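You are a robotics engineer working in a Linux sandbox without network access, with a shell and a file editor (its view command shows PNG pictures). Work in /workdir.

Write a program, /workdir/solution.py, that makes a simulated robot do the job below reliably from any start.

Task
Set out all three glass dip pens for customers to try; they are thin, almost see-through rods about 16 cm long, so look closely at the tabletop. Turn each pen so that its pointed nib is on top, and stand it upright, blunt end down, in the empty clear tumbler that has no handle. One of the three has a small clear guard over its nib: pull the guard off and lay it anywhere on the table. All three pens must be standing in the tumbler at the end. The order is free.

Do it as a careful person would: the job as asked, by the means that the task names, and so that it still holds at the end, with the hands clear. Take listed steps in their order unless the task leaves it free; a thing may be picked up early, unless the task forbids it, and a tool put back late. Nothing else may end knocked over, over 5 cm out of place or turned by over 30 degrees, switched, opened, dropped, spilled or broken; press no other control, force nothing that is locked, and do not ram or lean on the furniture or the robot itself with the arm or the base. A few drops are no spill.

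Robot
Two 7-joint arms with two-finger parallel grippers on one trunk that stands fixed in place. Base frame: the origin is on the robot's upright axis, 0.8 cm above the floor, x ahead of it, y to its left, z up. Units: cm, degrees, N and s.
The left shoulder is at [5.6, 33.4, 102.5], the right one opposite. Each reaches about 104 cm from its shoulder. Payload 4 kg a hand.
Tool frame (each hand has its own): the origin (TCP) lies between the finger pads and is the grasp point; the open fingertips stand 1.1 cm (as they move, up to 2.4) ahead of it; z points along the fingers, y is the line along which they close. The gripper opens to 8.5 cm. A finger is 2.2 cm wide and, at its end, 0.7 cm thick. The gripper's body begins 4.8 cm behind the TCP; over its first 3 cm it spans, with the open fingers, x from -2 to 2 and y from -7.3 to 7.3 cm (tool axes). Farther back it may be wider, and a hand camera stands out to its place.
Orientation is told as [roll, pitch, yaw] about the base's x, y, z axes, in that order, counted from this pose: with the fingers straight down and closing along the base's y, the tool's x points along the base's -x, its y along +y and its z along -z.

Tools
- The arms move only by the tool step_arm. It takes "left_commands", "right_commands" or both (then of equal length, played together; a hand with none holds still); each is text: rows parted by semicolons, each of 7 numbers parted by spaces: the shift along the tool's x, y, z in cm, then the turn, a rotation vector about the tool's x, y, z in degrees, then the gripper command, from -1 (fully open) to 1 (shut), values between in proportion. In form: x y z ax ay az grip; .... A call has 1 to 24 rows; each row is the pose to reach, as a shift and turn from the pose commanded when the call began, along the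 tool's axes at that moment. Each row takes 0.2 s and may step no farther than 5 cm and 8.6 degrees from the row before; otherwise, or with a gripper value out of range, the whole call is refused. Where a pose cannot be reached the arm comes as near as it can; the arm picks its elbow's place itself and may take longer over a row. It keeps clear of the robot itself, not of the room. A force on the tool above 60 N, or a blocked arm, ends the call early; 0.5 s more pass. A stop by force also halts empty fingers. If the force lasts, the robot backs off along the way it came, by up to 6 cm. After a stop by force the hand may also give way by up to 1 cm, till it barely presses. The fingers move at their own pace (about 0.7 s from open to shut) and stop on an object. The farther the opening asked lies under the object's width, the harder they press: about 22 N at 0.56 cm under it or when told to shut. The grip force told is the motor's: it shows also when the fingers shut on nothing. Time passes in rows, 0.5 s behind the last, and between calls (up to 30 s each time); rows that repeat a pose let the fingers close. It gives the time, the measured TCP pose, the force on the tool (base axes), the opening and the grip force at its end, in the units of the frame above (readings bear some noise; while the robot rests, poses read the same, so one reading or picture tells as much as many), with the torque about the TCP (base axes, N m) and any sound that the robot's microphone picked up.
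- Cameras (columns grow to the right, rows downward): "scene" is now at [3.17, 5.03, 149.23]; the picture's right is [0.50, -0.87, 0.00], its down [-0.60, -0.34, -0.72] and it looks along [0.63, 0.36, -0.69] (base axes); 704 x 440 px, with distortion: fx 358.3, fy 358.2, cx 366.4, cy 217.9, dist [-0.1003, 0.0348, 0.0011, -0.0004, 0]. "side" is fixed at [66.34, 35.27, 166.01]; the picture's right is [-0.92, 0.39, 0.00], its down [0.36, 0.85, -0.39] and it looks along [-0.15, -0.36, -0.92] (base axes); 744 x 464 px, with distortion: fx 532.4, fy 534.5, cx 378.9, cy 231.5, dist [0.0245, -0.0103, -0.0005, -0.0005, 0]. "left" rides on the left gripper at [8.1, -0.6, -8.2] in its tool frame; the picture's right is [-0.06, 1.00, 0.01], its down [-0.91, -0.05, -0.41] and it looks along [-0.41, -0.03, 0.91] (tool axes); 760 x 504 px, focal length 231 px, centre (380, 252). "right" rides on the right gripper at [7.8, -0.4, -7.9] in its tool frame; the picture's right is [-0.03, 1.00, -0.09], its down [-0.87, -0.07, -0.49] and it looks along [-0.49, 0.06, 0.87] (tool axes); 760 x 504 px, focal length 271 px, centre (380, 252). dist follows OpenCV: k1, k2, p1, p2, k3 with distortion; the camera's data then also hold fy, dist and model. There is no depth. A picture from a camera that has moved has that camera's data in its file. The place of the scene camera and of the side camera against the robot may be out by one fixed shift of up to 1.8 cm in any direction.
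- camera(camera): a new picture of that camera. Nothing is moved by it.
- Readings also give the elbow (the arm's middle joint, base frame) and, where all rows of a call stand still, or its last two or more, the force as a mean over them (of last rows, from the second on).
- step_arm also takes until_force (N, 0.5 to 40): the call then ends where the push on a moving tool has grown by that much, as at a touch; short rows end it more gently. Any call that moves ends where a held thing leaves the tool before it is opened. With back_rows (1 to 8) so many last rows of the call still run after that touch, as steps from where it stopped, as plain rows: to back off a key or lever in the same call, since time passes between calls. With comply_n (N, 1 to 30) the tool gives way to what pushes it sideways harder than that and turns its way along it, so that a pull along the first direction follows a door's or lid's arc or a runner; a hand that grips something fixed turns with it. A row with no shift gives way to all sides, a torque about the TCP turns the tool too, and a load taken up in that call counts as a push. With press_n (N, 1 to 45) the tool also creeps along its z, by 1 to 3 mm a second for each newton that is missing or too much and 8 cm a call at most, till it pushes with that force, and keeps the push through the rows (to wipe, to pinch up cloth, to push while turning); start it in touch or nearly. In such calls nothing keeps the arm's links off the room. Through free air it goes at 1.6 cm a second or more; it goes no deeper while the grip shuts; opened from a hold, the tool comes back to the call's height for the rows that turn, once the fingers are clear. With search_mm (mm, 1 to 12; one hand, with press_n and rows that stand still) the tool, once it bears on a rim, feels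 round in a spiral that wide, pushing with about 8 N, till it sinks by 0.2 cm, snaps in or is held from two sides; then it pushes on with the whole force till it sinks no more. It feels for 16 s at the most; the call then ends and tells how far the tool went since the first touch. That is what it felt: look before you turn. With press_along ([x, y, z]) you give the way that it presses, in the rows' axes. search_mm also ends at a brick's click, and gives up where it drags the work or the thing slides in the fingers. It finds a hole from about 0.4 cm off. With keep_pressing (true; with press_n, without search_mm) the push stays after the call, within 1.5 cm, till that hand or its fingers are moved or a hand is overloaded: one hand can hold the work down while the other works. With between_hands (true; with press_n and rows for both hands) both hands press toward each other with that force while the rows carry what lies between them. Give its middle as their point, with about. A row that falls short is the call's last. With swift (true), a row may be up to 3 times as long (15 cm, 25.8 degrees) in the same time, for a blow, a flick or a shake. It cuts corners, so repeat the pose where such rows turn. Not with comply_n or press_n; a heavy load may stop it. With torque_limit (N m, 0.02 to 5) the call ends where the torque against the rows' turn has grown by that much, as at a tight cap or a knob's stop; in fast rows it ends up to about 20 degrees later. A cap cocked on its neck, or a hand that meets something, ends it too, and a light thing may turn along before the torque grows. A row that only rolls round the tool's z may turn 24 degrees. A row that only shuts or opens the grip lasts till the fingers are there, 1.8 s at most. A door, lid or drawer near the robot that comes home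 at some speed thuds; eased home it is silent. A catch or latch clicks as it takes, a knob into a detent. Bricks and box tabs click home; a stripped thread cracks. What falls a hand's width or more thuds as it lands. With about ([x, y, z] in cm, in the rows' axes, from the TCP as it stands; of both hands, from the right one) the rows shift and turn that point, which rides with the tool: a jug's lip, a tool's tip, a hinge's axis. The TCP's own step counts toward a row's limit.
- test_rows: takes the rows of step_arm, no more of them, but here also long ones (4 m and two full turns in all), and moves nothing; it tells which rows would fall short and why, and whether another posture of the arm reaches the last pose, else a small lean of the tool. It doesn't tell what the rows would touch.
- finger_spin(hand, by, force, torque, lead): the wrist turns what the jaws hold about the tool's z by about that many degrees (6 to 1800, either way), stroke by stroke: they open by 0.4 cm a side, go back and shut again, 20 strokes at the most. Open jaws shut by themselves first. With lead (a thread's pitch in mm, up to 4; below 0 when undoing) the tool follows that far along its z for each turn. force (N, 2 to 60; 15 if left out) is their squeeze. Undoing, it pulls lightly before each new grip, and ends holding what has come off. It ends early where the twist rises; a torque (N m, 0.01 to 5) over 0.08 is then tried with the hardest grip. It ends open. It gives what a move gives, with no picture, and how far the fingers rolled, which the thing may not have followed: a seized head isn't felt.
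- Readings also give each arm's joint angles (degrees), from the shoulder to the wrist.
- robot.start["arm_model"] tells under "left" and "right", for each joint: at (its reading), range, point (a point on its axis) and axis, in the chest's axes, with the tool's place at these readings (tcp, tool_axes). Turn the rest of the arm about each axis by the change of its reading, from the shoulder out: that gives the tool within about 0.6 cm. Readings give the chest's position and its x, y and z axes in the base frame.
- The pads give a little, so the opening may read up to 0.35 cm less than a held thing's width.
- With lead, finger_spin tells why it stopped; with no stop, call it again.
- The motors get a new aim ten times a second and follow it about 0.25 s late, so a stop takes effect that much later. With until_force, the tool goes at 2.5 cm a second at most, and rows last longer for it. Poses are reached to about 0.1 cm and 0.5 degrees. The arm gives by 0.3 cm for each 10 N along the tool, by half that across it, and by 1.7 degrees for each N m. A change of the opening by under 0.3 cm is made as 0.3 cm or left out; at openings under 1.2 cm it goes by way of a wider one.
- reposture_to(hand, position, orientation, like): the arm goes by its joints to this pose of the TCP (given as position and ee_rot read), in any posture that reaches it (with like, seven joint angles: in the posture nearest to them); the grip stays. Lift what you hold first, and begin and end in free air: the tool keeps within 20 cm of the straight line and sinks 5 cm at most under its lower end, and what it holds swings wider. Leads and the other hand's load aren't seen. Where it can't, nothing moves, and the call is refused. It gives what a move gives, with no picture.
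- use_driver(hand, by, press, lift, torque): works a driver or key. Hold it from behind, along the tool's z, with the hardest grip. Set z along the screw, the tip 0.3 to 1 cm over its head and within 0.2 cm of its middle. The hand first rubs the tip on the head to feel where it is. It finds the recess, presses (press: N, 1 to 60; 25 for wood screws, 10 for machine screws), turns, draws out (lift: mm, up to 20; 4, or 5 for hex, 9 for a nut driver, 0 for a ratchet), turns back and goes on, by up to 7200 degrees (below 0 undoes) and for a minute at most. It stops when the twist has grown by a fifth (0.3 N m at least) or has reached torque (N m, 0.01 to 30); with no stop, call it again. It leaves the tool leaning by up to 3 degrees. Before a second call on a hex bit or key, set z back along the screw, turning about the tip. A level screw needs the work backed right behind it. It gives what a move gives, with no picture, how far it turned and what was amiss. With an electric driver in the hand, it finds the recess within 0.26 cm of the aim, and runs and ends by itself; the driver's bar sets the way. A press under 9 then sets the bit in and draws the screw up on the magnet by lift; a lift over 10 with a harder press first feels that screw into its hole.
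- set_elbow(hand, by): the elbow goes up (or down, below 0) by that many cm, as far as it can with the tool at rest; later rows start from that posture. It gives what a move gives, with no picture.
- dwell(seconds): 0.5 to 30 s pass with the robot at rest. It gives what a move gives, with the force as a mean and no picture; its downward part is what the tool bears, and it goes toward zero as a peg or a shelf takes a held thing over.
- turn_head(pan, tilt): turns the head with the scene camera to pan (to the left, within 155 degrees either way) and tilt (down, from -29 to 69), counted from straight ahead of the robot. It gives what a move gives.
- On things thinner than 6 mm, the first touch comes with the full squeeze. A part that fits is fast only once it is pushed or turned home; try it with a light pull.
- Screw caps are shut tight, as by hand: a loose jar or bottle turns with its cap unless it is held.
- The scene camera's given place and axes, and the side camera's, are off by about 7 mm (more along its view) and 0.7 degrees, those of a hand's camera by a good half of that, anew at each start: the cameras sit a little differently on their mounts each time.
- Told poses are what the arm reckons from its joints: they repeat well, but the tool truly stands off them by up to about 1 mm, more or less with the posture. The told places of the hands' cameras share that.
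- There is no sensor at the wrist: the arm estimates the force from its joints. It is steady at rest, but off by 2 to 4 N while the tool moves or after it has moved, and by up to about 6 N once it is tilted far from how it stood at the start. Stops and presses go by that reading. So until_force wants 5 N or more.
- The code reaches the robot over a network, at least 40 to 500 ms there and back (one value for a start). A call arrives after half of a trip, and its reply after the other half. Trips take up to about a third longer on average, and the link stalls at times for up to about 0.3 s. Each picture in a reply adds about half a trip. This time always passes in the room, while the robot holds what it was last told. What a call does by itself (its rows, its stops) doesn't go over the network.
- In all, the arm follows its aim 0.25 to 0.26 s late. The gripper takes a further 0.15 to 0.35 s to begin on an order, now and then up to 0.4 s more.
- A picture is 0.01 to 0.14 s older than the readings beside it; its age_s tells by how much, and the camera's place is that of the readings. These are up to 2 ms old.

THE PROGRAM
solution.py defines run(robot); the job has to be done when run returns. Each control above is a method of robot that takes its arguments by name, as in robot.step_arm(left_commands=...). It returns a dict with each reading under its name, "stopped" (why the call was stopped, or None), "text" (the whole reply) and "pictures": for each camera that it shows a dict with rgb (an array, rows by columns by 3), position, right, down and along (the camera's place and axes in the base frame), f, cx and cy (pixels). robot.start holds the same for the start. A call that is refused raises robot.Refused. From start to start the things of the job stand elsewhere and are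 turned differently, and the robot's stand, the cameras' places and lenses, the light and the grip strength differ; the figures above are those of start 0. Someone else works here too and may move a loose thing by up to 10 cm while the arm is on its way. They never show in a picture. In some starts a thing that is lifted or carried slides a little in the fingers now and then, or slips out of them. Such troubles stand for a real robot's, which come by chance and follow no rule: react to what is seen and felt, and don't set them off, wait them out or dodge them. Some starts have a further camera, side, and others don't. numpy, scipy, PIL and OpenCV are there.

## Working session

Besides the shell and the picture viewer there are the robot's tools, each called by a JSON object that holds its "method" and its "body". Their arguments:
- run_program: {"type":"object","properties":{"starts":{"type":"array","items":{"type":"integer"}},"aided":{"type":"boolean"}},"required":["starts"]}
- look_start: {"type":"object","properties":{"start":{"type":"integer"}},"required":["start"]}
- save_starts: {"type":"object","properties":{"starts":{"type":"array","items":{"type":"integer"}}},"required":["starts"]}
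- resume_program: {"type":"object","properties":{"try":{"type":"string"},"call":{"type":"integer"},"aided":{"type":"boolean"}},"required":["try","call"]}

Start 0 reads:
t: 0.0
left_position: [39.78, 23.05, 116.06]
left_ee_rot: [0.0, 0.0, -0.1]
left_ft_force: [0.0, 0.0, 0.0]
left_moment: [0.0, 0.0, 0.0]
left_grip_width: 8.52
left_grasp_force: 0.0
left_joint angles: [-40.7, 20.0, -82.5, 78.5, 20.0, 98.2, 141.8]
left_elbow: [15.8, 42.79, 142.2]
right_position: [37.31, -4.73, 112.8]
right_ee_rot: [0.0, 0.0, 0.0]
right_ft_force: [0.0, 0.0, 0.0]
right_moment: [0.0, 0.0, 0.0]
right_grip_width: 8.52
right_grasp_force: 0.0
right_joint angles: [40.8, 14.9, -1.6, 74.0, 0.4, 91.1, 137.7]
right_elbow: [14.5, -26.39, 143.12]
chest position: [-0.02, 0.0, 102.49]
chest axes: [[1.0, -0.0004, 0.0], [0.0004, 1.0, 0.0], [0.0, 0.0, 1.0]]
head pan, tilt: [29.9, 43.9]
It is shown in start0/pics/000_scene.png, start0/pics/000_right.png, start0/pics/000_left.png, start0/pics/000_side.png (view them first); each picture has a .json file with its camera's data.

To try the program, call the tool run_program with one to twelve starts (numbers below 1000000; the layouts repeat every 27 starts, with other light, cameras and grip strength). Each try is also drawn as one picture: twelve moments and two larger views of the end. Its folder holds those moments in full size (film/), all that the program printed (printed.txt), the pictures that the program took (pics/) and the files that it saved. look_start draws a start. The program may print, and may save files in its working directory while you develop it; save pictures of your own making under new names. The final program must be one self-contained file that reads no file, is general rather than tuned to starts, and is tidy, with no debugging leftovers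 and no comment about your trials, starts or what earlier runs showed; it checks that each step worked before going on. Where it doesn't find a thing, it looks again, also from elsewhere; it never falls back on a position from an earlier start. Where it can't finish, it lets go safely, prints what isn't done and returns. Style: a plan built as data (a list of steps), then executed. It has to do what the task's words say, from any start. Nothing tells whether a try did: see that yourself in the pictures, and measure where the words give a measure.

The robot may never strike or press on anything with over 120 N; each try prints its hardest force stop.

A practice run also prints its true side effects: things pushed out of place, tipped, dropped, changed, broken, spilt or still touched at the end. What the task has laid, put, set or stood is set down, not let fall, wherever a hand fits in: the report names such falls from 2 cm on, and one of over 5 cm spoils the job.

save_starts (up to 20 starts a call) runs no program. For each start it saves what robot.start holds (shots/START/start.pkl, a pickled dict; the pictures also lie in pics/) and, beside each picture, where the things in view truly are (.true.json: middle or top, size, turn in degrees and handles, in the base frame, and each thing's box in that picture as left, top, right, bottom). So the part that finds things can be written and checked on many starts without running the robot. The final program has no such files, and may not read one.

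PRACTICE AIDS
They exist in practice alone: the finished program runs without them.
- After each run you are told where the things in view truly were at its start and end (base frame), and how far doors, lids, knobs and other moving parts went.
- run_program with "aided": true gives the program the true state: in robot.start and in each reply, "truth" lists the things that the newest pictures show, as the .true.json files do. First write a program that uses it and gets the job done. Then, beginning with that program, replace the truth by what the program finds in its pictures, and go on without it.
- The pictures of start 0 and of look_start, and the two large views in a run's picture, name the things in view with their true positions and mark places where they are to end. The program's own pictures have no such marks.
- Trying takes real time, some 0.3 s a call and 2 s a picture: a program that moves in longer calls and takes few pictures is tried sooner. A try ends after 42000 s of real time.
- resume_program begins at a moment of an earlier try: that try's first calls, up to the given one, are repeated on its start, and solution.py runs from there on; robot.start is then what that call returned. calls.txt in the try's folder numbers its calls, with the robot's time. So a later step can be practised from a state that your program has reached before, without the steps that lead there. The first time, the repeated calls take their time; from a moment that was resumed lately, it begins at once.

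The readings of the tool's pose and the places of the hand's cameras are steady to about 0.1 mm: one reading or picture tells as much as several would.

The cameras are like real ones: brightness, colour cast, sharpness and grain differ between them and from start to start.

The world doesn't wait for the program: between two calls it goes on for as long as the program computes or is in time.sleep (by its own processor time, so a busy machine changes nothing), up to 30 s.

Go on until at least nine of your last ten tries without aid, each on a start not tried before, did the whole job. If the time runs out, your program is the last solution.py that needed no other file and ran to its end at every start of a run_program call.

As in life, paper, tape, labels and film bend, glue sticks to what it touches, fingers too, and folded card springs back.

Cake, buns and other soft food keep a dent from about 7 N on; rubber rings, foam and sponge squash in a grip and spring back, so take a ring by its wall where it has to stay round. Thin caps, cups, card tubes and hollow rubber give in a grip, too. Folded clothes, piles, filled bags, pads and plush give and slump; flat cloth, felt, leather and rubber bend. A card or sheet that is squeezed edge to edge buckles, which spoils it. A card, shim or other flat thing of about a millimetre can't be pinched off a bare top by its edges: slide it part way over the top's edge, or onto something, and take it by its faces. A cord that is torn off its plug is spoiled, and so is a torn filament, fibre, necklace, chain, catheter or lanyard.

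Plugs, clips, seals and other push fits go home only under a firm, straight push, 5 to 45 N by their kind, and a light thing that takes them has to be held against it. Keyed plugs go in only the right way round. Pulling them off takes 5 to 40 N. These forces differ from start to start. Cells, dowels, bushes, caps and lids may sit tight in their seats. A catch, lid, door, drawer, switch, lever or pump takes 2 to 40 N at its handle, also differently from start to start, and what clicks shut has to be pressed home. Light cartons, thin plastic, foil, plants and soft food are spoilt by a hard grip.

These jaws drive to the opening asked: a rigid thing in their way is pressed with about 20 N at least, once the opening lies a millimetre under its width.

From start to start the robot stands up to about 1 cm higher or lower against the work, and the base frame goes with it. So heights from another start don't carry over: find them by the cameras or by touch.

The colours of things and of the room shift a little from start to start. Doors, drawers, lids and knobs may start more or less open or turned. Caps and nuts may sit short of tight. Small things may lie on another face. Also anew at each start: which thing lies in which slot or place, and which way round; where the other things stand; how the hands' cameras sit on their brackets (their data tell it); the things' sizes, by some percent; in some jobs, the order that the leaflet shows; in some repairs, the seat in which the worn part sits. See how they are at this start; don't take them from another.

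```bash
cd /workdir; ls -laR . | head -50; cat start0/pics/*.json; nproc; python -c "import cv2,scipy,numpy;print(cv2.__version__,scipy.__version__,numpy.__version__)"
```

```text
.:
total 16
drwxr-xr-x  4 agent agent 4096 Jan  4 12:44 .
drwxr-xr-x 22 root  root  4096 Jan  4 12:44 ..
drwxr-xr-x  2 agent agent 4096 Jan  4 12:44 pics
drwxr-xr-x  3 agent agent 4096 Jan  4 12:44 start0

./pics:
total 8
drwxr-xr-x 2 agent agent 4096 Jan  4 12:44 .
drwxr-xr-x 4 agent agent 4096 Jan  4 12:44 ..

./start0:
total 12
drwxr-xr-x 3 agent agent 4096 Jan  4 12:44 .
drwxr-xr-x 4 agent agent 4096 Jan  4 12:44 ..
drwxr-xr-x 2 agent agent 4096 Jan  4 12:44 pics

./start0/pics:
total 1760
drwxr-xr-x 2 agent agent   4096 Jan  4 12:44 .
drwxr-xr-x 3 agent agent   4096 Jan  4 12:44 ..
-rw-r--r-- 1 agent agent    197 Jan  1  1970 000_left.json
-rw-r--r-- 1 agent agent 469002 Jan  1  1970 000_left.png
-rw-r--r-- 1 agent agent    196 Jan  1  1970 000_right.json
-rw-r--r-- 1 agent agent 502863 Jan  1  1970 000_right.png
-rw-r--r-- 1 agent agent    272 Jan  1  1970 000_scene.json
-rw-r--r-- 1 agent agent 411838 Jan  1  1970 000_scene.png
-rw-r--r-- 1 agent agent    276 Jan  1  1970 000_side.json
-rw-r--r-- 1 agent agent 387450 Jan  1  1970 000_side.png
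{"position": [31.72, 22.42, 124.26], "right": [0.0568, 0.9983, -0.0084], "down": [0.9096, -0.0483, 0.4126], "along": [0.4115, -0.031, -0.9109], "f": 231.4, "cx": 380.0, "cy": 252.0, "age_s": 0.109}{"position": [29.68, -5.17, 120.74], "right": [0.0277, 0.9959, 0.0855], "down": [0.8689, -0.0663, 0.4905], "along": [0.4942, 0.0607, -0.8672], "f": 271.3, "cx": 380.0, "cy": 252.0, "age_s": 0.113}{"position": [3.17, 5.03, 149.23], "right": [0.4979, -0.8672, 0.0], "down": [-0.6009, -0.3449, -0.7211], "along": [0.6254, 0.359, -0.6928], "f": 358.3, "cx": 366.4, "cy": 217.9, "fy": 358.2, "dist": [-0.1003, 0.0348, 0.0011, -0.0004, 0], "model": "radial", "age_s": 0.117}{"position": [66.34, 35.27, 166.01], "right": [-0.9197, 0.3926, 0.0], "down": [0.3609, 0.8453, -0.3939], "along": [-0.1547, -0.3623, -0.9191], "f": 532.4, "cx": 378.9, "cy": 231.5, "fy": 534.5, "dist": [0.0245, -0.0103, -0.0005, -0.0005, 0], "model": "radial", "age_s": 0.116}2
4.12.0 1.16.1 2.3.5
```

View /workdir/start0/pics/000_scene.png

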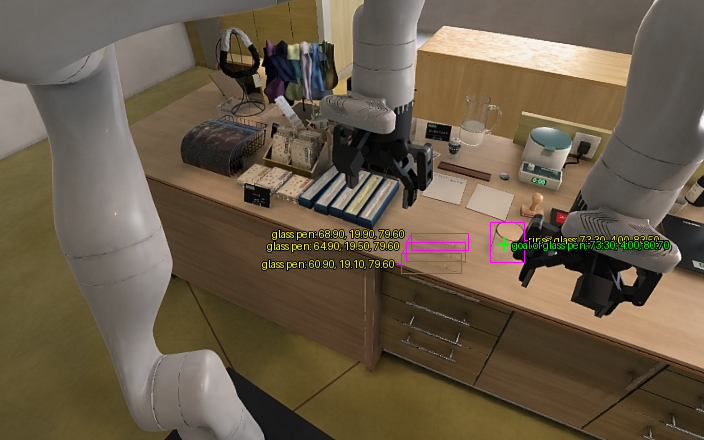

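View /workdir/start0/pics/000_right.png

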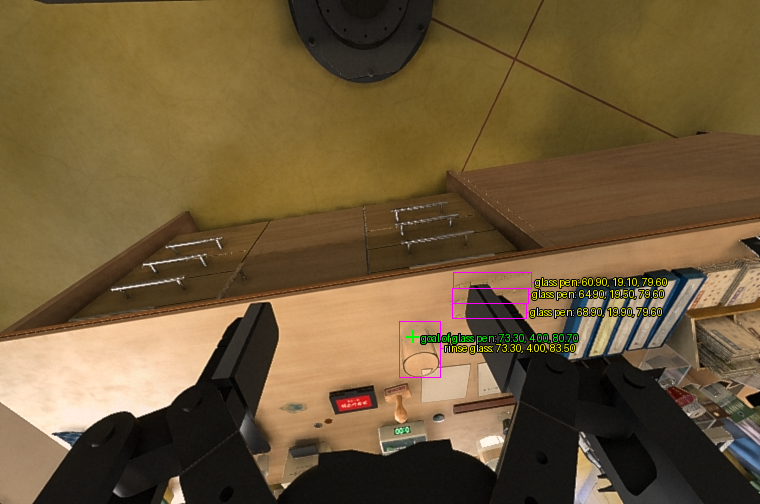

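View /workdir/start0/pics/000_left.png

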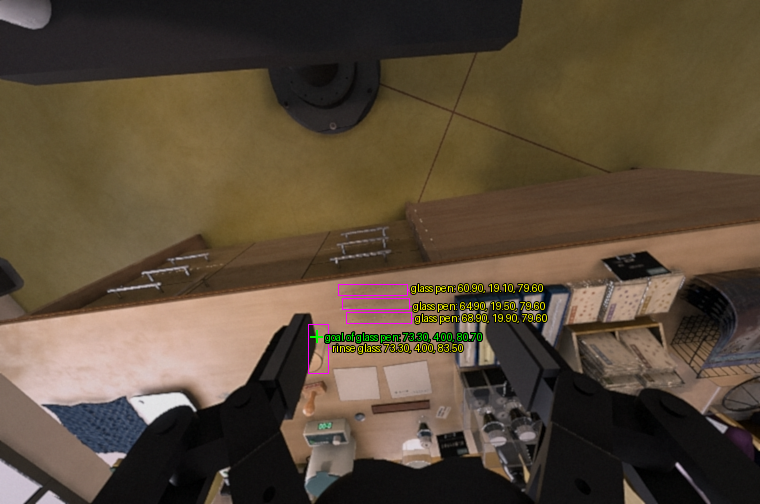

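View /workdir/start0/pics/000_side.png

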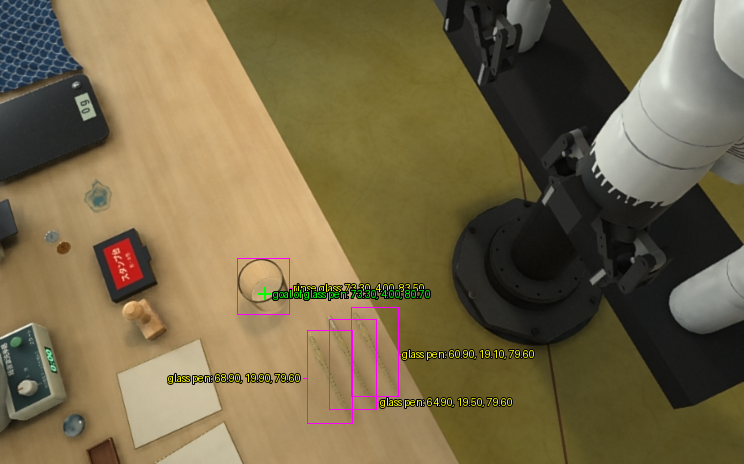

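{"method": "save_starts", "body": {"starts": [0,1,2,3,4,5,6,7,8,9,10,11,12,13,14,15,16]}}

```text
shots/0: start.pkl, pics/000_scene.true.json, pics/000_right.true.json, pics/000_left.true.json, pics/000_side.true.json
shots/1: start.pkl, pics/000_scene.true.json, pics/000_right.true.json, pics/000_left.true.json, pics/000_side.true.json
shots/2: start.pkl, pics/000_scene.true.json, pics/000_right.true.json, pics/000_left.true.json, pics/000_side.true.json
shots/3: start.pkl, pics/000_scene.true.json, pics/000_right.true.json, pics/000_left.true.json, pics/000_side.true.json
shots/4: start.pkl, pics/000_scene.true.json, pics/000_right.true.json, pics/000_left.true.json, pics/000_side.true.json
shots/5: start.pkl, pics/000_scene.true.json, pics/000_right.true.json, pics/000_left.true.json, pics/000_side.true.json
shots/6: start.pkl, pics/000_scene.true.json, pics/000_right.true.json, pics/000_left.true.json, pics/000_side.true.json
shots/7: start.pkl, pics/000_scene.true.json, pics/000_right.true.json, pics/000_left.true.json, pics/000_side.true.json
shots/8: start.pkl, pics/000_scene.true.json, pics/000_right.true.json, pics/000_left.true.json, pics/000_side.true.json
shots/9: start.pkl, pics/000_scene.true.json, pics/000_right.true.json, pics/000_left.true.json, pics/000_side.true.json
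shots/10: start.pkl, pics/000_scene.true.json, pics/000_right.true.json, pics/000_left.true.json, pics/000_side.true.json
shots/11: start.pkl, pics/000_scene.true.json, pics/000_right.true.json, pics/000_left.true.json, pics/000_side.true.json
shots/12: start.pkl, pics/000_scene.true.json, pics/000_right.true.json, pics/000_left.true.json, pics/000_side.true.json
shots/13: start.pkl, pics/000_scene.true.json, pics/000_right.true.json, pics/000_left.true.json, pics/000_side.true.json
shots/14: start.pkl, pics/000_scene.true.json, pics/000_right.true.json, pics/000_left.true.json, pics/000_side.true.json
shots/15: start.pkl, pics/000_scene.true.json, pics/000_right.true.json, pics/000_left.true.json, pics/000_side.true.json
shots/16: start.pkl, pics/000_scene.true.json, pics/000_right.true.json, pics/000_left.true.json, pics/000_side.true.json
```

```bash
cd /workdir; ls shots/0 shots/0/pics; cat shots/0/pics/000_scene.true.json; echo; python -c "
import pickle
s=pickle.load(open('shots/0/start.pkl','rb'))
for k,v in s.items():
    if k=='pictures':
        for c,p in v.items(): print(c,{a:(b if a!='rgb' else b.shape) for a,b in p.items()})
    else: print(k,repr(v))
"
```

```text
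shots/0:
pics
start.pkl

shots/0/pics:
000_left.json
000_left.png
000_left.true.json
000_right.json
000_right.png
000_right.true.json
000_scene.json
000_scene.png
000_scene.true.json
000_side.json
000_side.png
000_side.true.json
{"time_s": 0.0, "things": [{"name": "glass pen", "centre": [64.9, 19.5, 79.6], "size": [1.0, 1.0, 15.8], "yaw": -175.0, "tilt": 88, "foot_top_z": [78.8, 80.4], "box": [406, 242, 465, 261]}, {"name": "rinse glass", "centre": [73.3, 4.0, 83.5], "size": [7.0, 6.8, 8.5], "yaw": 171.0, "tilt": 0, "foot_top_z": [79.2, 87.7], "box": [490, 222, 524, 262]}, {"name": "glass pen", "centre": [60.9, 19.1, 79.6], "size": [1.0, 1.0, 15.8], "yaw": -175.0, "tilt": 88, "foot_top_z": [78.8, 80.4], "box": [401, 253, 461, 273]}, {"name": "glass pen", "centre": [68.9, 19.9, 79.6], "size": [1.0, 1.0, 15.8], "yaw": -175.0, "tilt": 88, "foot_top_z": [78.8, 80.4], "box": [411, 233, 468, 250]}]}
stopped None
text 't: 0.0\nleft_position: [39.78, 23.05, 116.06]\nleft_ee_rot: [0.0, 0.0, -0.1]\nleft_ft_force: [0.0, 0.0, 0.0]\nleft_moment: [0.0, 0.0, 0.0]\nleft_grip_width: 8.52\nleft_grasp_force: 0.0\nleft_joint angles: [-40.7, 20.0, -82.5, 78.5, 20.0, 98.2, 141.8]\nleft_elbow: [15.8, 42.79, 142.2]\nright_position: [37.31, -4.73, 112.8]\nright_ee_rot: [0.0, 0.0, 0.0]\nright_ft_force: [0.0, 0.0, 0.0]\nright_moment: [0.0, 0.0, 0.0]\nright_grip_width: 8.52\nright_grasp_force: 0.0\nright_joint angles: [40.8, 14.9, -1.6, 74.0, 0.4, 91.1, 137.7]\nright_elbow: [14.5, -26.39, 143.12]\nchest position: [-0.02, 0.0, 102.49]\nchest axes: [[1.0, -0.0004, 0.0], [0.0004, 1.0, 0.0], [0.0, 0.0, 1.0]]\nhead pan, tilt: [29.9, 43.9]'
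t 0.0
left_position [39.78, 23.05, 116.06]
left_ee_rot [0.0, 0.0, -0.1]
left_ft_force [0.0, 0.0, 0.0]
left_moment [0.0, 0.0, 0.0]
left_grip_width 8.52
left_grasp_force 0.0
left_joint angles [-40.7, 20.0, -82.5, 78.5, 20.0, 98.2, 141.8]
left_elbow [15.8, 42.79, 142.2]
right_position [37.31, -4.73, 112.8]
right_ee_rot [0.0, 0.0, 0.0]
right_ft_force [0.0, 0.0, 0.0]
right_moment [0.0, 0.0, 0.0]
right_grip_width 8.52
right_grasp_force 0.0
right_joint angles [40.8, 14.9, -1.6, 74.0, 0.4, 91.1, 137.7]
right_elbow [14.5, -26.39, 143.12]
chest position [-0.02, 0.0, 102.49]
chest axes [[1.0, -0.0004, 0.0], [0.0004, 1.0, 0.0], [0.0, 0.0, 1.0]]
head pan, tilt [29.9, 43.9]
scene {'position': array([  3.17,   5.03, 149.23]), 'right': array([ 0.4979, -0.8672,  0.    ]), 'down': array([-0.6009, -0.3449, -0.7211]), 'along': array([ 0.6254,  0.359 , -0.6928]), 'f': 358.3, 'cx': 366.4, 'cy': 217.9, 'fy': 358.2, 'dist': array([-0.1003,  0.0348,  0.0011, -0.0004,  0.    ]), 'model': 'radial', 'age_s': 0.117, 'rgb': (440, 704, 3)}
right {'position': array([ 29.68,  -5.17, 120.74]), 'right': array([0.0277, 0.9959, 0.0855]), 'down': array([ 0.8689, -0.0663,  0.4905]), 'along': array([ 0.4942,  0.0607, -0.8672]), 'f': 271.3, 'cx': 380.0, 'cy': 252.0, 'age_s': 0.113, 'rgb': (504, 760, 3)}
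left {'position': array([ 31.72,  22.42, 124.26]), 'right': array([ 0.0568,  0.9983, -0.0084]), 'down': array([ 0.9096, -0.0483,  0.4126]), 'along': array([ 0.4115, -0.031 , -0.9109]), 'f': 231.4, 'cx': 380.0, 'cy': 252.0, 'age_s': 0.109, 'rgb': (504, 760, 3)}
side {'position': array([ 66.34,  35.27, 166.01]), 'right': array([-0.9197,  0.3926,  0.    ]), 'down': array([ 0.3609,  0.8453, -0.3939]), 'along': array([-0.1547, -0.3623, -0.9191]), 'f': 532.4, 'cx': 378.9, 'cy': 231.5, 'fy': 534.5, 'dist': array([ 0.0245, -0.0103, -0.0005, -0.0005,  0.    ]), 'model': 'radial', 'age_s': 0.116, 'rgb': (464, 744, 3)}
arm_model {'left': {'at': [-40.74, 19.99, -82.49, 78.48, 20.03, 98.22, 141.78], 'range': [[-175.0, 175.0], [-126.0, 126.0], [-175.0, 175.0], [2.0, 145.0], [-175.0, 175.0], [-117.0, 117.0], [-175.0, 175.0]], 'point': [[6.0, 33.0, -12.84], [5.65, 33.41, 0.0], [10.68, 38.58, 19.77], [15.74, 42.83, 39.76], [31.54, 29.6, 42.97], [39.75, 23.1, 44.5], [39.76, 23.07, 27.75]], 'axis': [[0.0, 0.0, -1.0], [-0.6526, 0.7577, 0.0], [0.259, 0.2231, 0.9397], [0.6206, 0.7071, -0.339], [0.7769, -0.6129, 0.1439], [0.6194, 0.7851, 0.0], [0.0008, -0.0006, -1.0]], 'slides': [False, False, False, False, False, False, False], 'tcp': [39.77, 23.06, 13.55], 'tool_axes': [[-1.0, 0.0009, -0.0008], [0.0009, 1.0, -0.0006], [0.0008, -0.0006, -1.0]]}, 'right': {'at': [40.77, 14.9, -1.6, 74.0, 0.41, 91.11, 137.67], 'range': [[-175.0, 175.0], [-126.0, 126.0], [-175.0, 175.0], [2.0, 145.0], [-175.0, 175.0], [-117.0, 117.0], [-175.0, 175.0]], 'point': [[6.0, -33.0, -12.84], [6.35, -33.41, 0.0], [10.86, -30.36, 20.33], [14.53, -26.35, 40.67], [29.51, -11.85, 41.07], [37.34, -4.71, 41.28], [37.32, -4.7, 24.53]], 'axis': [[0.0, 0.0, 1.0], [-0.653, 0.7573, 0.0], [-0.1948, -0.1679, -0.9664], [-0.6732, 0.7394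, 0.0072], [-0.7394, -0.673, -0.0193], [-0.6731, 0.7395, 0.0], [0.0, 0.0, 1.0]], 'slides': [False, False, False, False, False, False, False], 'tcp': [37.32, -4.7, 10.33], 'tool_axes': [[-1.0, 0.0004, 0.0001], [0.0004, 1.0, 0.0], [0.0, 0.0, -1.0]]}}
```

```bash
cd /workdir; cat > tr.py <<'E'
import pickle,json,glob,sys,os
for i in sorted(int(d) for d in os.listdir('shots')):
    s=pickle.load(open(f'shots/{i}/start.pkl','rb'))
    th={}
    for f in glob.glob(f'shots/{i}/pics/*.true.json'):
        for t in json.load(open(f))['things']:
            th[(t['name'],tuple(t['centre']))]=t
    print('==',i,list(s['pictures']),s['left_position'],s['right_position'],s['head pan, tilt'],s['chest position'],[ (p['rgb'].shape[:2],p['f']) for p in s['pictures'].values()])
    for k in sorted(th):
        t=th[k];print('   ',{a:b for a,b in t.items() if a!='box'})
E
python tr.py
python -c "
from PIL import Image
ims=[Image.open(f'shots/{i}/pics/000_scene.png').resize((640,400)) for i in range(12)]
W=Image.new('RGB',(1920,1600))
for i,m in enumerate(ims): W.paste(m,(640*(i%3),400*(i//3)))
W.save('m.png')"
```

```text
== 0 ['scene', 'right', 'left', 'side'] [39.78, 23.05, 116.06] [37.31, -4.73, 112.8] [29.9, 43.9] [-0.02, 0.0, 102.49] [((440, 704), 358.3), ((504, 760), 271.3), ((504, 760), 231.4), ((464, 744), 532.4)]
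    {'name': 'glass pen', 'centre': [60.9, 19.1, 79.6], 'size': [1.0, 1.0, 15.8], 'yaw': -175.0, 'tilt': 88, 'foot_top_z': [78.8, 80.4]}
    {'name': 'glass pen', 'centre': [64.9, 19.5, 79.6], 'size': [1.0, 1.0, 15.8], 'yaw': -175.0, 'tilt': 88, 'foot_top_z': [78.8, 80.4]}
    {'name': 'glass pen', 'centre': [68.9, 19.9, 79.6], 'size': [1.0, 1.0, 15.8], 'yaw': -175.0, 'tilt': 88, 'foot_top_z': [78.8, 80.4]}
    {'name': 'rinse glass', 'centre': [73.3, 4.0, 83.5], 'size': [7.0, 6.8, 8.5], 'yaw': 171.0, 'tilt': 0, 'foot_top_z': [79.2, 87.7]}
== 1 ['scene', 'right', 'left', 'side'] [43.11, 15.99, 110.71] [40.23, -22.38, 116.79] [-6.8, 47.4] [-0.01, 0.01, 102.5] [((440, 704), 285.6), ((504, 760), 244.0), ((504, 760), 267.3), ((464, 744), 532.4)]
    {'name': 'glass pen', 'centre': [65.2, 11.6, 81.1], 'size': [1.0, 1.0, 15.8], 'yaw': 173.0, 'tilt': 88, 'foot_top_z': [80.3, 81.9]}
    {'name': 'glass pen', 'centre': [69.2, 11.1, 81.1], 'size': [1.0, 1.0, 15.8], 'yaw': 173.0, 'tilt': 88, 'foot_top_z': [80.3, 81.9]}
    {'name': 'glass pen', 'centre': [73.2, 10.7, 81.1], 'size': [1.0, 1.0, 15.8], 'yaw': 173.0, 'tilt': 88, 'foot_top_z': [80.3, 81.9]}
    {'name': 'nib guard', 'centre': [68.3, 3.9, 81.3], 'size': [0.9, 1.0, 2.1], 'yaw': 173.0, 'tilt': 88, 'foot_top_z': [80.8, 81.9]}
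    {'name': 'rinse glass', 'centre': [73.7, -35.2, 84.9], 'size': [7.0, 6.8, 8.5], 'yaw': 50.0, 'tilt': 0, 'foot_top_z': [80.7, 89.2]}
== 2 ['scene', 'right', 'left', 'side'] [40.03, 22.65, 114.57] [44.74, -10.69, 112.53] [-6.0, 54.2] [-0.0, -0.01, 102.49] [((440, 704), 396.5), ((504, 760), 234.7), ((504, 760), 247.1), ((464, 744), 617.6)]
    {'name': 'glass pen', 'centre': [61.0, 24.6, 80.3], 'size': [1.0, 1.0, 15.8], 'yaw': -174.0, 'tilt': 88, 'foot_top_z': [79.5, 81.0]}
    {'name': 'glass pen', 'centre': [65.0, 25.0, 80.3], 'size': [1.0, 1.0, 15.8], 'yaw': -174.0, 'tilt': 88, 'foot_top_z': [79.5, 81.0]}
    {'name': 'glass pen', 'centre': [68.9, 25.4, 80.3], 'size': [1.0, 1.0, 15.8], 'yaw': -174.0, 'tilt': 88, 'foot_top_z': [79.5, 81.0]}
    {'name': 'nib guard', 'centre': [65.7, 17.7, 80.5], 'size': [0.9, 1.0, 2.1], 'yaw': -174.0, 'tilt': 88, 'foot_top_z': [80.0, 81.0]}
    {'name': 'rinse glass', 'centre': [66.0, -19.2, 84.1], 'size': [7.0, 6.8, 8.5], 'yaw': 101.0, 'tilt': 0, 'foot_top_z': [79.9, 88.4]}
== 3 ['scene', 'right', 'left', 'side'] [35.7, 28.92, 118.69] [37.55, -2.25, 114.07] [8.3, 41.5] [-0.02, 0.02, 102.49] [((440, 704), 362.7), ((504, 760), 245.5), ((504, 760), 243.9), ((464, 744), 541.3)]
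    {'name': 'glass pen', 'centre': [63.1, 23.5, 80.3], 'size': [1.0, 1.0, 15.8], 'yaw': -177.0, 'tilt': 88, 'foot_top_z': [79.5, 81.1]}
    {'name': 'glass pen', 'centre': [67.0, 23.7, 80.3], 'size': [1.0, 1.0, 15.8], 'yaw': -177.0, 'tilt': 88, 'foot_top_z': [79.5, 81.1]}
    {'name': 'glass pen', 'centre': [71.0, 24.0, 80.3], 'size': [1.0, 1.0, 15.8], 'yaw': -177.0, 'tilt': 88, 'foot_top_z': [79.5, 81.1]}
    {'name': 'rinse glass', 'centre': [66.7, 7.1, 84.1], 'size': [7.0, 6.8, 8.5], 'yaw': -156.0, 'tilt': 0, 'foot_top_z': [79.9, 88.4]}
== 4 ['scene', 'right', 'left', 'side'] [36.33, 28.2, 119.33] [44.96, -9.75, 111.27] [27.9, 49.4] [0.01, 0.01, 102.48] [((440, 704), 388.2), ((504, 760), 232.7), ((504, 760), 251.7), ((464, 744), 617.6)]
    {'name': 'glass pen', 'centre': [62.1, 23.1, 80.4], 'size': [1.0, 1.0, 15.8], 'yaw': -175.0, 'tilt': 88, 'foot_top_z': [79.6, 81.2]}
    {'name': 'glass pen', 'centre': [66.1, 23.5, 80.4], 'size': [1.0, 1.0, 15.8], 'yaw': -175.0, 'tilt': 88, 'foot_top_z': [79.6, 81.2]}
    {'name': 'glass pen', 'centre': [70.0, 23.8, 80.4], 'size': [1.0, 1.0, 15.8], 'yaw': -175.0, 'tilt': 88, 'foot_top_z': [79.6, 81.2]}
    {'name': 'rinse glass', 'centre': [66.8, -0.1, 84.2], 'size': [7.0, 6.8, 8.5], 'yaw': 164.0, 'tilt': 0, 'foot_top_z': [80.0, 88.5]}
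== 5 ['scene', 'right', 'left', 'side'] [43.32, 15.37, 111.9] [43.09, -16.0, 111.37] [7.1, 41.1] [-0.0, -0.01, 102.48] [((440, 704), 369.9), ((504, 760), 232.9), ((504, 760), 284.0), ((464, 744), 630.0)]
    {'name': 'glass pen', 'centre': [60.3, 14.6, 80.0], 'size': [1.0, 1.0, 15.8], 'yaw': 180.0, 'tilt': 88, 'foot_top_z': [79.2, 80.8]}
    {'name': 'glass pen', 'centre': [64.3, 14.6, 80.0], 'size': [1.0, 1.0, 15.8], 'yaw': 180.0, 'tilt': 88, 'foot_top_z': [79.2, 80.8]}
    {'name': 'glass pen', 'centre': [68.3, 14.6, 80.0], 'size': [1.0, 1.0, 15.8], 'yaw': 180.0, 'tilt': 88, 'foot_top_z': [79.2, 80.8]}
    {'name': 'nib guard', 'centre': [64.2, 7.3, 80.2], 'size': [0.9, 1.0, 2.1], 'yaw': 180.0, 'tilt': 88, 'foot_top_z': [79.7, 80.8]}
    {'name': 'rinse glass', 'centre': [61.6, -32.3, 83.8], 'size': [7.0, 6.8, 8.5], 'yaw': 81.0, 'tilt': 0, 'foot_top_z': [79.6, 88.1]}
== 6 ['scene', 'right', 'left', 'side'] [39.75, 23.08, 117.4] [45.13, -8.79, 112.9] [13.5, 41.3] [-0.01, -0.0, 102.46] [((440, 704), 297.9), ((504, 760), 263.2), ((504, 760), 261.0), ((464, 744), 611.5)]
    {'name': 'glass pen', 'centre': [57.4, 15.5, 81.3], 'size': [1.0, 1.0, 15.8], 'yaw': -177.0, 'tilt': 88, 'foot_top_z': [80.5, 82.1]}
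    {'name': 'glass pen', 'centre': [61.4, 15.8, 81.3], 'size': [1.0, 1.0, 15.8], 'yaw': -177.0, 'tilt': 88, 'foot_top_z': [80.5, 82.1]}
    {'name': 'glass pen', 'centre': [65.4, 16.0, 81.3], 'size': [1.0, 1.0, 15.8], 'yaw': -177.0, 'tilt': 88, 'foot_top_z': [80.5, 82.1]}
    {'name': 'nib guard', 'centre': [61.8, 8.5, 81.5], 'size': [0.9, 1.0, 2.1], 'yaw': -177.0, 'tilt': 88, 'foot_top_z': [81.0, 82.1]}
    {'name': 'rinse glass', 'centre': [60.6, -2.8, 85.1], 'size': [7.0, 6.8, 8.5], 'yaw': 135.0, 'tilt': 0, 'foot_top_z': [80.9, 89.4]}
== 7 ['scene', 'right', 'left', 'side'] [41.45, 19.9, 108.73] [34.92, -13.9, 118.24] [-12.6, 45.0] [0.0, 0.01, 102.47] [((440, 704), 361.6), ((504, 760), 279.1), ((504, 760), 252.6), ((464, 744), 499.7)]
    {'name': 'glass pen', 'centre': [58.3, 12.3, 79.4], 'size': [1.0, 1.0, 15.8], 'yaw': 175.0, 'tilt': 88, 'foot_top_z': [78.6, 80.2]}
    {'name': 'glass pen', 'centre': [62.3, 11.9, 79.4], 'size': [1.0, 1.0, 15.8], 'yaw': 175.0, 'tilt': 88, 'foot_top_z': [78.6, 80.2]}
    {'name': 'glass pen', 'centre': [66.2, 11.5, 79.4], 'size': [1.0, 1.0, 15.8], 'yaw': 175.0, 'tilt': 88, 'foot_top_z': [78.6, 80.2]}
    {'name': 'nib guard', 'centre': [61.6, 4.7, 79.7], 'size': [0.9, 1.0, 2.1], 'yaw': 175.0, 'tilt': 88, 'foot_top_z': [79.2, 80.2]}
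    {'name': 'rinse glass', 'centre': [59.0, -1.2, 83.3], 'size': [7.0, 6.8, 8.5], 'yaw': -46.0, 'tilt': 0, 'foot_top_z': [79.0, 87.5]}
== 8 ['scene', 'right', 'left', 'side'] [40.52, 21.75, 112.5] [36.86, -7.49, 113.29] [-0.3, 47.2] [0.0, 0.02, 102.46] [((440, 704), 342.8), ((504, 760), 236.1), ((504, 760), 265.0), ((464, 744), 569.4)]
    {'name': 'glass pen', 'centre': [56.2, 18.7, 80.3], 'size': [1.0, 1.0, 15.8], 'yaw': -173.0, 'tilt': 88, 'foot_top_z': [79.5, 81.1]}
    {'name': 'glass pen', 'centre': [60.2, 19.2, 80.3], 'size': [1.0, 1.0, 15.8], 'yaw': -173.0, 'tilt': 88, 'foot_top_z': [79.5, 81.1]}
    {'name': 'glass pen', 'centre': [64.2, 19.6, 80.3], 'size': [1.0, 1.0, 15.8], 'yaw': -173.0, 'tilt': 88, 'foot_top_z': [79.5, 81.1]}
    {'name': 'nib guard', 'centre': [61.1, 11.9, 80.5], 'size': [0.9, 1.0, 2.1], 'yaw': -173.0, 'tilt': 88, 'foot_top_z': [80.0, 81.1]}
    {'name': 'rinse glass', 'centre': [74.3, -14.8, 84.1], 'size': [7.0, 6.8, 8.5], 'yaw': 139.0, 'tilt': 0, 'foot_top_z': [79.9, 88.4]}
== 9 ['scene', 'right', 'left', 'side'] [37.84, 26.15, 115.95] [35.96, -10.87, 117.64] [3.5, 50.9] [-0.01, 0.0, 102.48] [((440, 704), 372.7), ((504, 760), 272.6), ((504, 760), 242.5), ((464, 744), 479.7)]
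    {'name': 'glass pen', 'centre': [59.4, 14.6, 81.0], 'size': [1.0, 1.0, 15.8], 'yaw': 176.0, 'tilt': 88, 'foot_top_z': [80.2, 81.8]}
    {'name': 'glass pen', 'centre': [63.4, 14.3, 81.0], 'size': [1.0, 1.0, 15.8], 'yaw': 176.0, 'tilt': 88, 'foot_top_z': [80.2, 81.8]}
    {'name': 'glass pen', 'centre': [67.4, 14.1, 81.0], 'size': [1.0, 1.0, 15.8], 'yaw': 176.0, 'tilt': 88, 'foot_top_z': [80.2, 81.8]}
    {'name': 'rinse glass', 'centre': [65.9, -6.0, 84.8], 'size': [7.0, 6.8, 8.5], 'yaw': -5.0, 'tilt': 0, 'foot_top_z': [80.6, 89.1]}
== 10 ['scene', 'right', 'left', 'side'] [42.11, 18.49, 113.67] [43.8, -13.96, 108.51] [4.6, 36.6] [-0.01, -0.01, 102.49] [((440, 704), 305.1), ((504, 760), 256.7), ((504, 760), 237.8), ((464, 744), 623.7)]
    {'name': 'glass pen', 'centre': [62.4, 14.6, 81.3], 'size': [1.0, 1.0, 15.8], 'yaw': 180.0, 'tilt': 88, 'foot_top_z': [80.5, 82.1]}
    {'name': 'glass pen', 'centre': [66.4, 14.6, 81.3], 'size': [1.0, 1.0, 15.8], 'yaw': 180.0, 'tilt': 88, 'foot_top_z': [80.5, 82.1]}
    {'name': 'glass pen', 'centre': [70.4, 14.6, 81.3], 'size': [1.0, 1.0, 15.8], 'yaw': 180.0, 'tilt': 88, 'foot_top_z': [80.5, 82.1]}
    {'name': 'nib guard', 'centre': [66.4, 7.3, 81.5], 'size': [0.9, 1.0, 2.1], 'yaw': 180.0, 'tilt': 88, 'foot_top_z': [81.0, 82.0]}
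    {'name': 'rinse glass', 'centre': [72.2, -18.2, 85.1], 'size': [7.0, 6.8, 8.5], 'yaw': 109.0, 'tilt': 0, 'foot_top_z': [80.9, 89.4]}
== 11 ['scene', 'right', 'left', 'side'] [43.35, 15.07, 112.98] [42.27, -18.28, 113.4] [-7.7, 36.3] [-0.0, -0.0, 102.48] [((440, 704), 377.3), ((504, 760), 267.2), ((504, 760), 233.6), ((464, 744), 526.0)]
    {'name': 'glass pen', 'centre': [60.0, 13.2, 81.3], 'size': [1.0, 1.0, 15.8], 'yaw': -178.0, 'tilt': 88, 'foot_top_z': [80.5, 82.1]}
    {'name': 'glass pen', 'centre': [64.0, 13.3, 81.3], 'size': [1.0, 1.0, 15.8], 'yaw': -178.0, 'tilt': 88, 'foot_top_z': [80.5, 82.1]}
    {'name': 'glass pen', 'centre': [68.0, 13.5, 81.3], 'size': [1.0, 1.0, 15.8], 'yaw': -178.0, 'tilt': 88, 'foot_top_z': [80.5, 82.1]}
    {'name': 'nib guard', 'centre': [64.2, 6.0, 81.5], 'size': [0.9, 1.0, 2.1], 'yaw': -178.0, 'tilt': 88, 'foot_top_z': [81.0, 82.1]}
    {'name': 'rinse glass', 'centre': [64.4, -33.0, 85.1], 'size': [7.0, 6.8, 8.5], 'yaw': -38.0, 'tilt': 0, 'foot_top_z': [80.9, 89.4]}
== 12 ['scene', 'right', 'left', 'side'] [34.89, 14.09, 119.16] [42.43, -17.6, 114.07] [-14.3, 36.1] [-0.01, -0.0, 102.48] [((440, 704), 375.6), ((504, 760), 276.0), ((504, 760), 287.8), ((464, 744), 636.3)]
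    {'name': 'glass pen', 'centre': [59.0, 15.9, 80.6], 'size': [1.0, 1.0, 15.8], 'yaw': -175.0, 'tilt': 88, 'foot_top_z': [79.8, 81.3]}
    {'name': 'glass pen', 'centre': [63.0, 16.3, 80.6], 'size': [1.0, 1.0, 15.8], 'yaw': -175.0, 'tilt': 88, 'foot_top_z': [79.8, 81.3]}
    {'name': 'glass pen', 'centre': [67.0, 16.7, 80.6], 'size': [1.0, 1.0, 15.8], 'yaw': -175.0, 'tilt': 88, 'foot_top_z': [79.8, 81.3]}
    {'name': 'rinse glass', 'centre': [71.0, -34.0, 84.4], 'size': [7.0, 6.8, 8.5], 'yaw': -115.0, 'tilt': 0, 'foot_top_z': [80.1, 88.6]}
== 13 ['scene', 'right', 'left', 'side'] [39.35, 23.75, 116.14] [44.66, -10.77, 108.15] [15.8, 59.0] [-0.01, 0.0, 102.48] [((440, 704), 325.5), ((504, 760), 258.0), ((504, 760), 262.1), ((464, 744), 611.5)]
    {'name': 'glass pen', 'centre': [60.4, 11.9, 81.0], 'size': [1.0, 1.0, 15.8], 'yaw': 179.0, 'tilt': 88, 'foot_top_z': [80.2, 81.8]}
    {'name': 'glass pen', 'centre': [64.4, 11.9, 81.0], 'size': [1.0, 1.0, 15.8], 'yaw': 179.0, 'tilt': 88, 'foot_top_z': [80.2, 81.8]}
    {'name': 'glass pen', 'centre': [68.4, 11.8, 81.0], 'size': [1.0, 1.0, 15.8], 'yaw': 179.0, 'tilt': 88, 'foot_top_z': [80.2, 81.8]}
    {'name': 'nib guard', 'centre': [64.3, 4.6, 81.2], 'size': [0.9, 1.0, 2.1], 'yaw': 179.0, 'tilt': 88, 'foot_top_z': [80.7, 81.8]}
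    {'name': 'rinse glass', 'centre': [62.1, -2.4, 84.8], 'size': [7.0, 6.8, 8.5], 'yaw': -176.0, 'tilt': 0, 'foot_top_z': [80.6, 89.1]}
== 14 ['scene', 'right', 'left', 'side'] [35.93, 11.04, 117.89] [34.45, -14.97, 117.1] [-14.5, 34.1] [-0.0, 0.0, 102.46] [((440, 704), 341.8), ((504, 760), 232.3), ((504, 760), 271.2), ((464, 744), 518.9)]
    {'name': 'glass pen', 'centre': [63.3, 5.3, 81.3], 'size': [1.0, 1.0, 15.8], 'yaw': 175.0, 'tilt': 88, 'foot_top_z': [80.5, 82.1]}
    {'name': 'glass pen', 'centre': [67.3, 5.0, 81.3], 'size': [1.0, 1.0, 15.8], 'yaw': 175.0, 'tilt': 88, 'foot_top_z': [80.5, 82.1]}
    {'name': 'glass pen', 'centre': [71.3, 4.6, 81.3], 'size': [1.0, 1.0, 15.8], 'yaw': 175.0, 'tilt': 88, 'foot_top_z': [80.5, 82.1]}
    {'name': 'rinse glass', 'centre': [65.2, -18.4, 85.1], 'size': [7.0, 6.8, 8.5], 'yaw': 69.0, 'tilt': 0, 'foot_top_z': [80.9, 89.4]}
== 15 ['scene', 'right', 'left', 'side'] [43.58, 14.7, 112.57] [34.01, -16.08, 117.87] [-22.5, 39.9] [-0.0, -0.01, 102.49] [((440, 704), 297.5), ((504, 760), 269.9), ((504, 760), 283.2), ((464, 744), 494.8)]
    {'name': 'glass pen', 'centre': [63.2, 11.1, 80.1], 'size': [1.0, 1.0, 15.8], 'yaw': 173.0, 'tilt': 88, 'foot_top_z': [79.3, 80.8]}
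    {'name': 'glass pen', 'centre': [67.2, 10.7, 80.1], 'size': [1.0, 1.0, 15.8], 'yaw': 173.0, 'tilt': 88, 'foot_top_z': [79.3, 80.8]}
    {'name': 'glass pen', 'centre': [71.2, 10.2, 80.1], 'size': [1.0, 1.0, 15.8], 'yaw': 173.0, 'tilt': 88, 'foot_top_z': [79.3, 80.8]}
    {'name': 'nib guard', 'centre': [66.3, 3.4, 80.3], 'size': [0.9, 1.0, 2.1], 'yaw': 173.0, 'tilt': 88, 'foot_top_z': [79.8, 80.8]}
    {'name': 'rinse glass', 'centre': [78.3, -23.1, 83.9], 'size': [7.0, 6.8, 8.5], 'yaw': 82.0, 'tilt': 0, 'foot_top_z': [79.6, 88.1]}
== 16 ['scene', 'right', 'left', 'side'] [36.8, 27.62, 118.8] [44.26, -12.52, 110.04] [-8.5, 39.3] [-0.01, -0.0, 102.48] [((440, 704), 324.6), ((504, 760), 237.8), ((504, 760), 257.2), ((464, 744), 597.4)]
    {'name': 'glass pen', 'centre': [57.1, 14.6, 79.8], 'size': [1.0, 1.0, 15.8], 'yaw': 180.0, 'tilt': 88, 'foot_top_z': [79.0, 80.6]}
    {'name': 'glass pen', 'centre': [61.1, 14.5, 79.8], 'size': [1.0, 1.0, 15.8], 'yaw': 180.0, 'tilt': 88, 'foot_top_z': [79.0, 80.6]}
    {'name': 'glass pen', 'centre': [65.1, 14.5, 79.8], 'size': [1.0, 1.0, 15.8], 'yaw': 180.0, 'tilt': 88, 'foot_top_z': [79.0, 80.6]}
    {'name': 'nib guard', 'centre': [61.0, 7.2, 80.0], 'size': [0.9, 1.0, 2.1], 'yaw': 180.0, 'tilt': 88, 'foot_top_z': [79.5, 80.6]}
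    {'name': 'rinse glass', 'centre': [71.1, 8.4, 83.6], 'size': [7.0, 6.8, 8.5], 'yaw': 147.0, 'tilt': 0, 'foot_top_z': [79.4, 87.9]}
```

View /workdir/m.png

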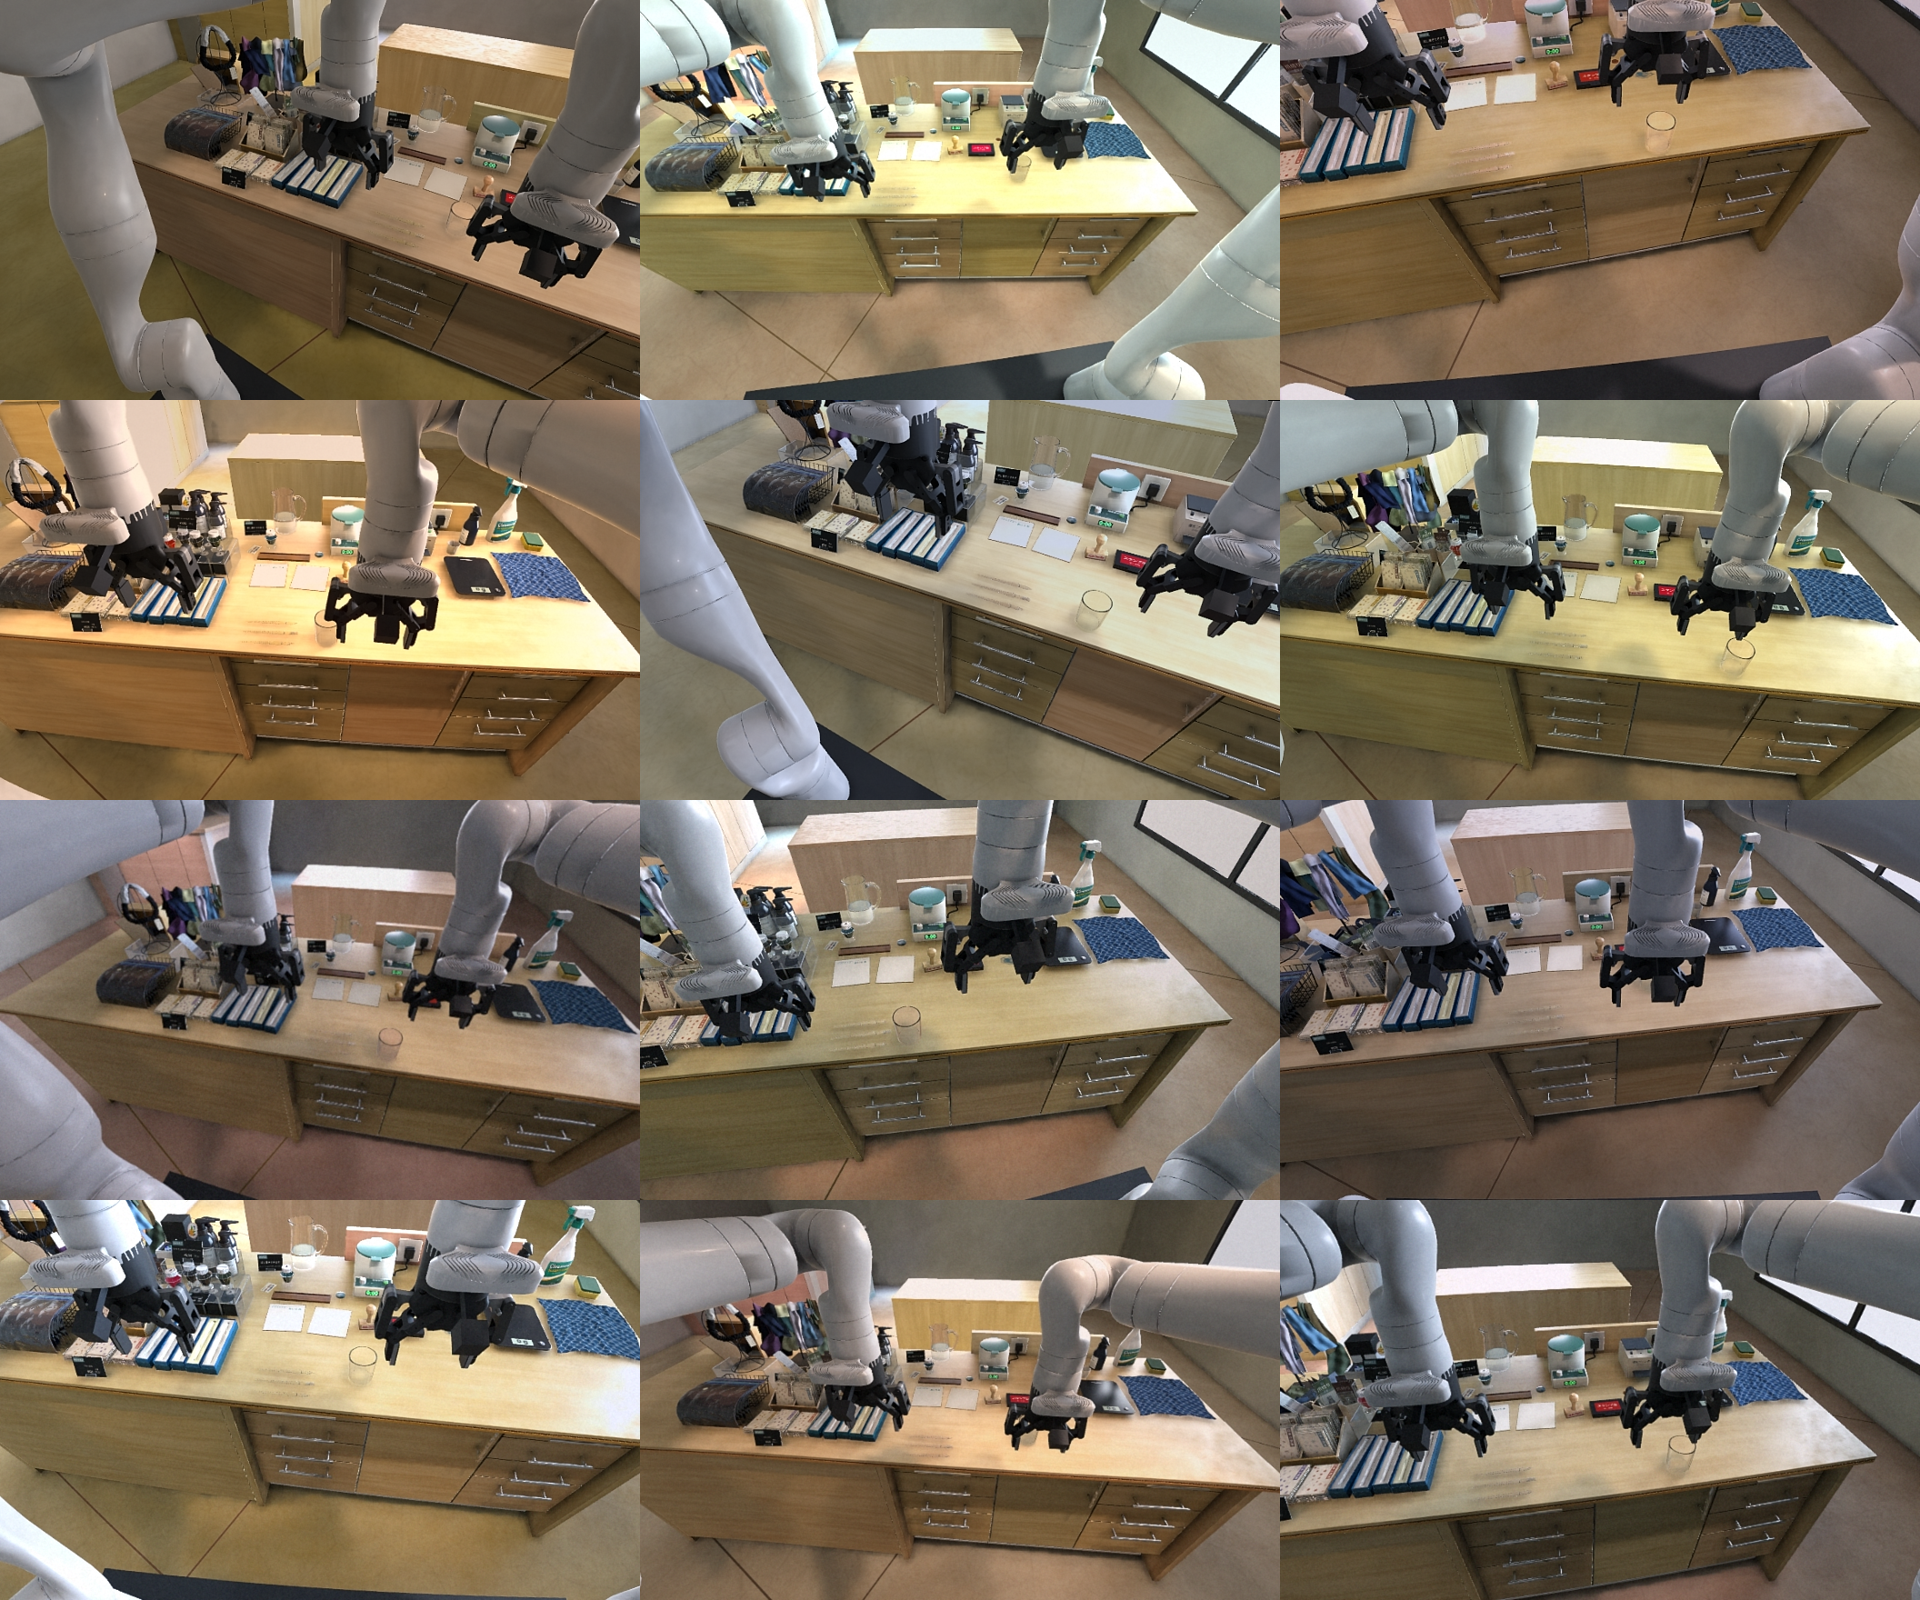

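```bash
cd /workdir; python -c "
from PIL import Image
import json
W=Image.new('RGB',(1920,1440))
for i in range(12):
    im=Image.open(f'shots/{i}/pics/000_side.png')
    b=[t['box'] for t in json.load(open(f'shots/{i}/pics/000_side.true.json'))['things'] if t['name']=='glass pen']
    if not b: continue
    cx=(min(x[0] for x in b)+max(x[2] for x in b))//2; cy=(min(x[1] for x in b)+max(x[3] for x in b))//2
    W.paste(im.crop((cx-80,cy-80,cx+80,cy+80)).resize((480,480),Image.BICUBIC),(480*(i%4),480*(i//4)))
W.save('m.png')"
```

```text
(no output)
```

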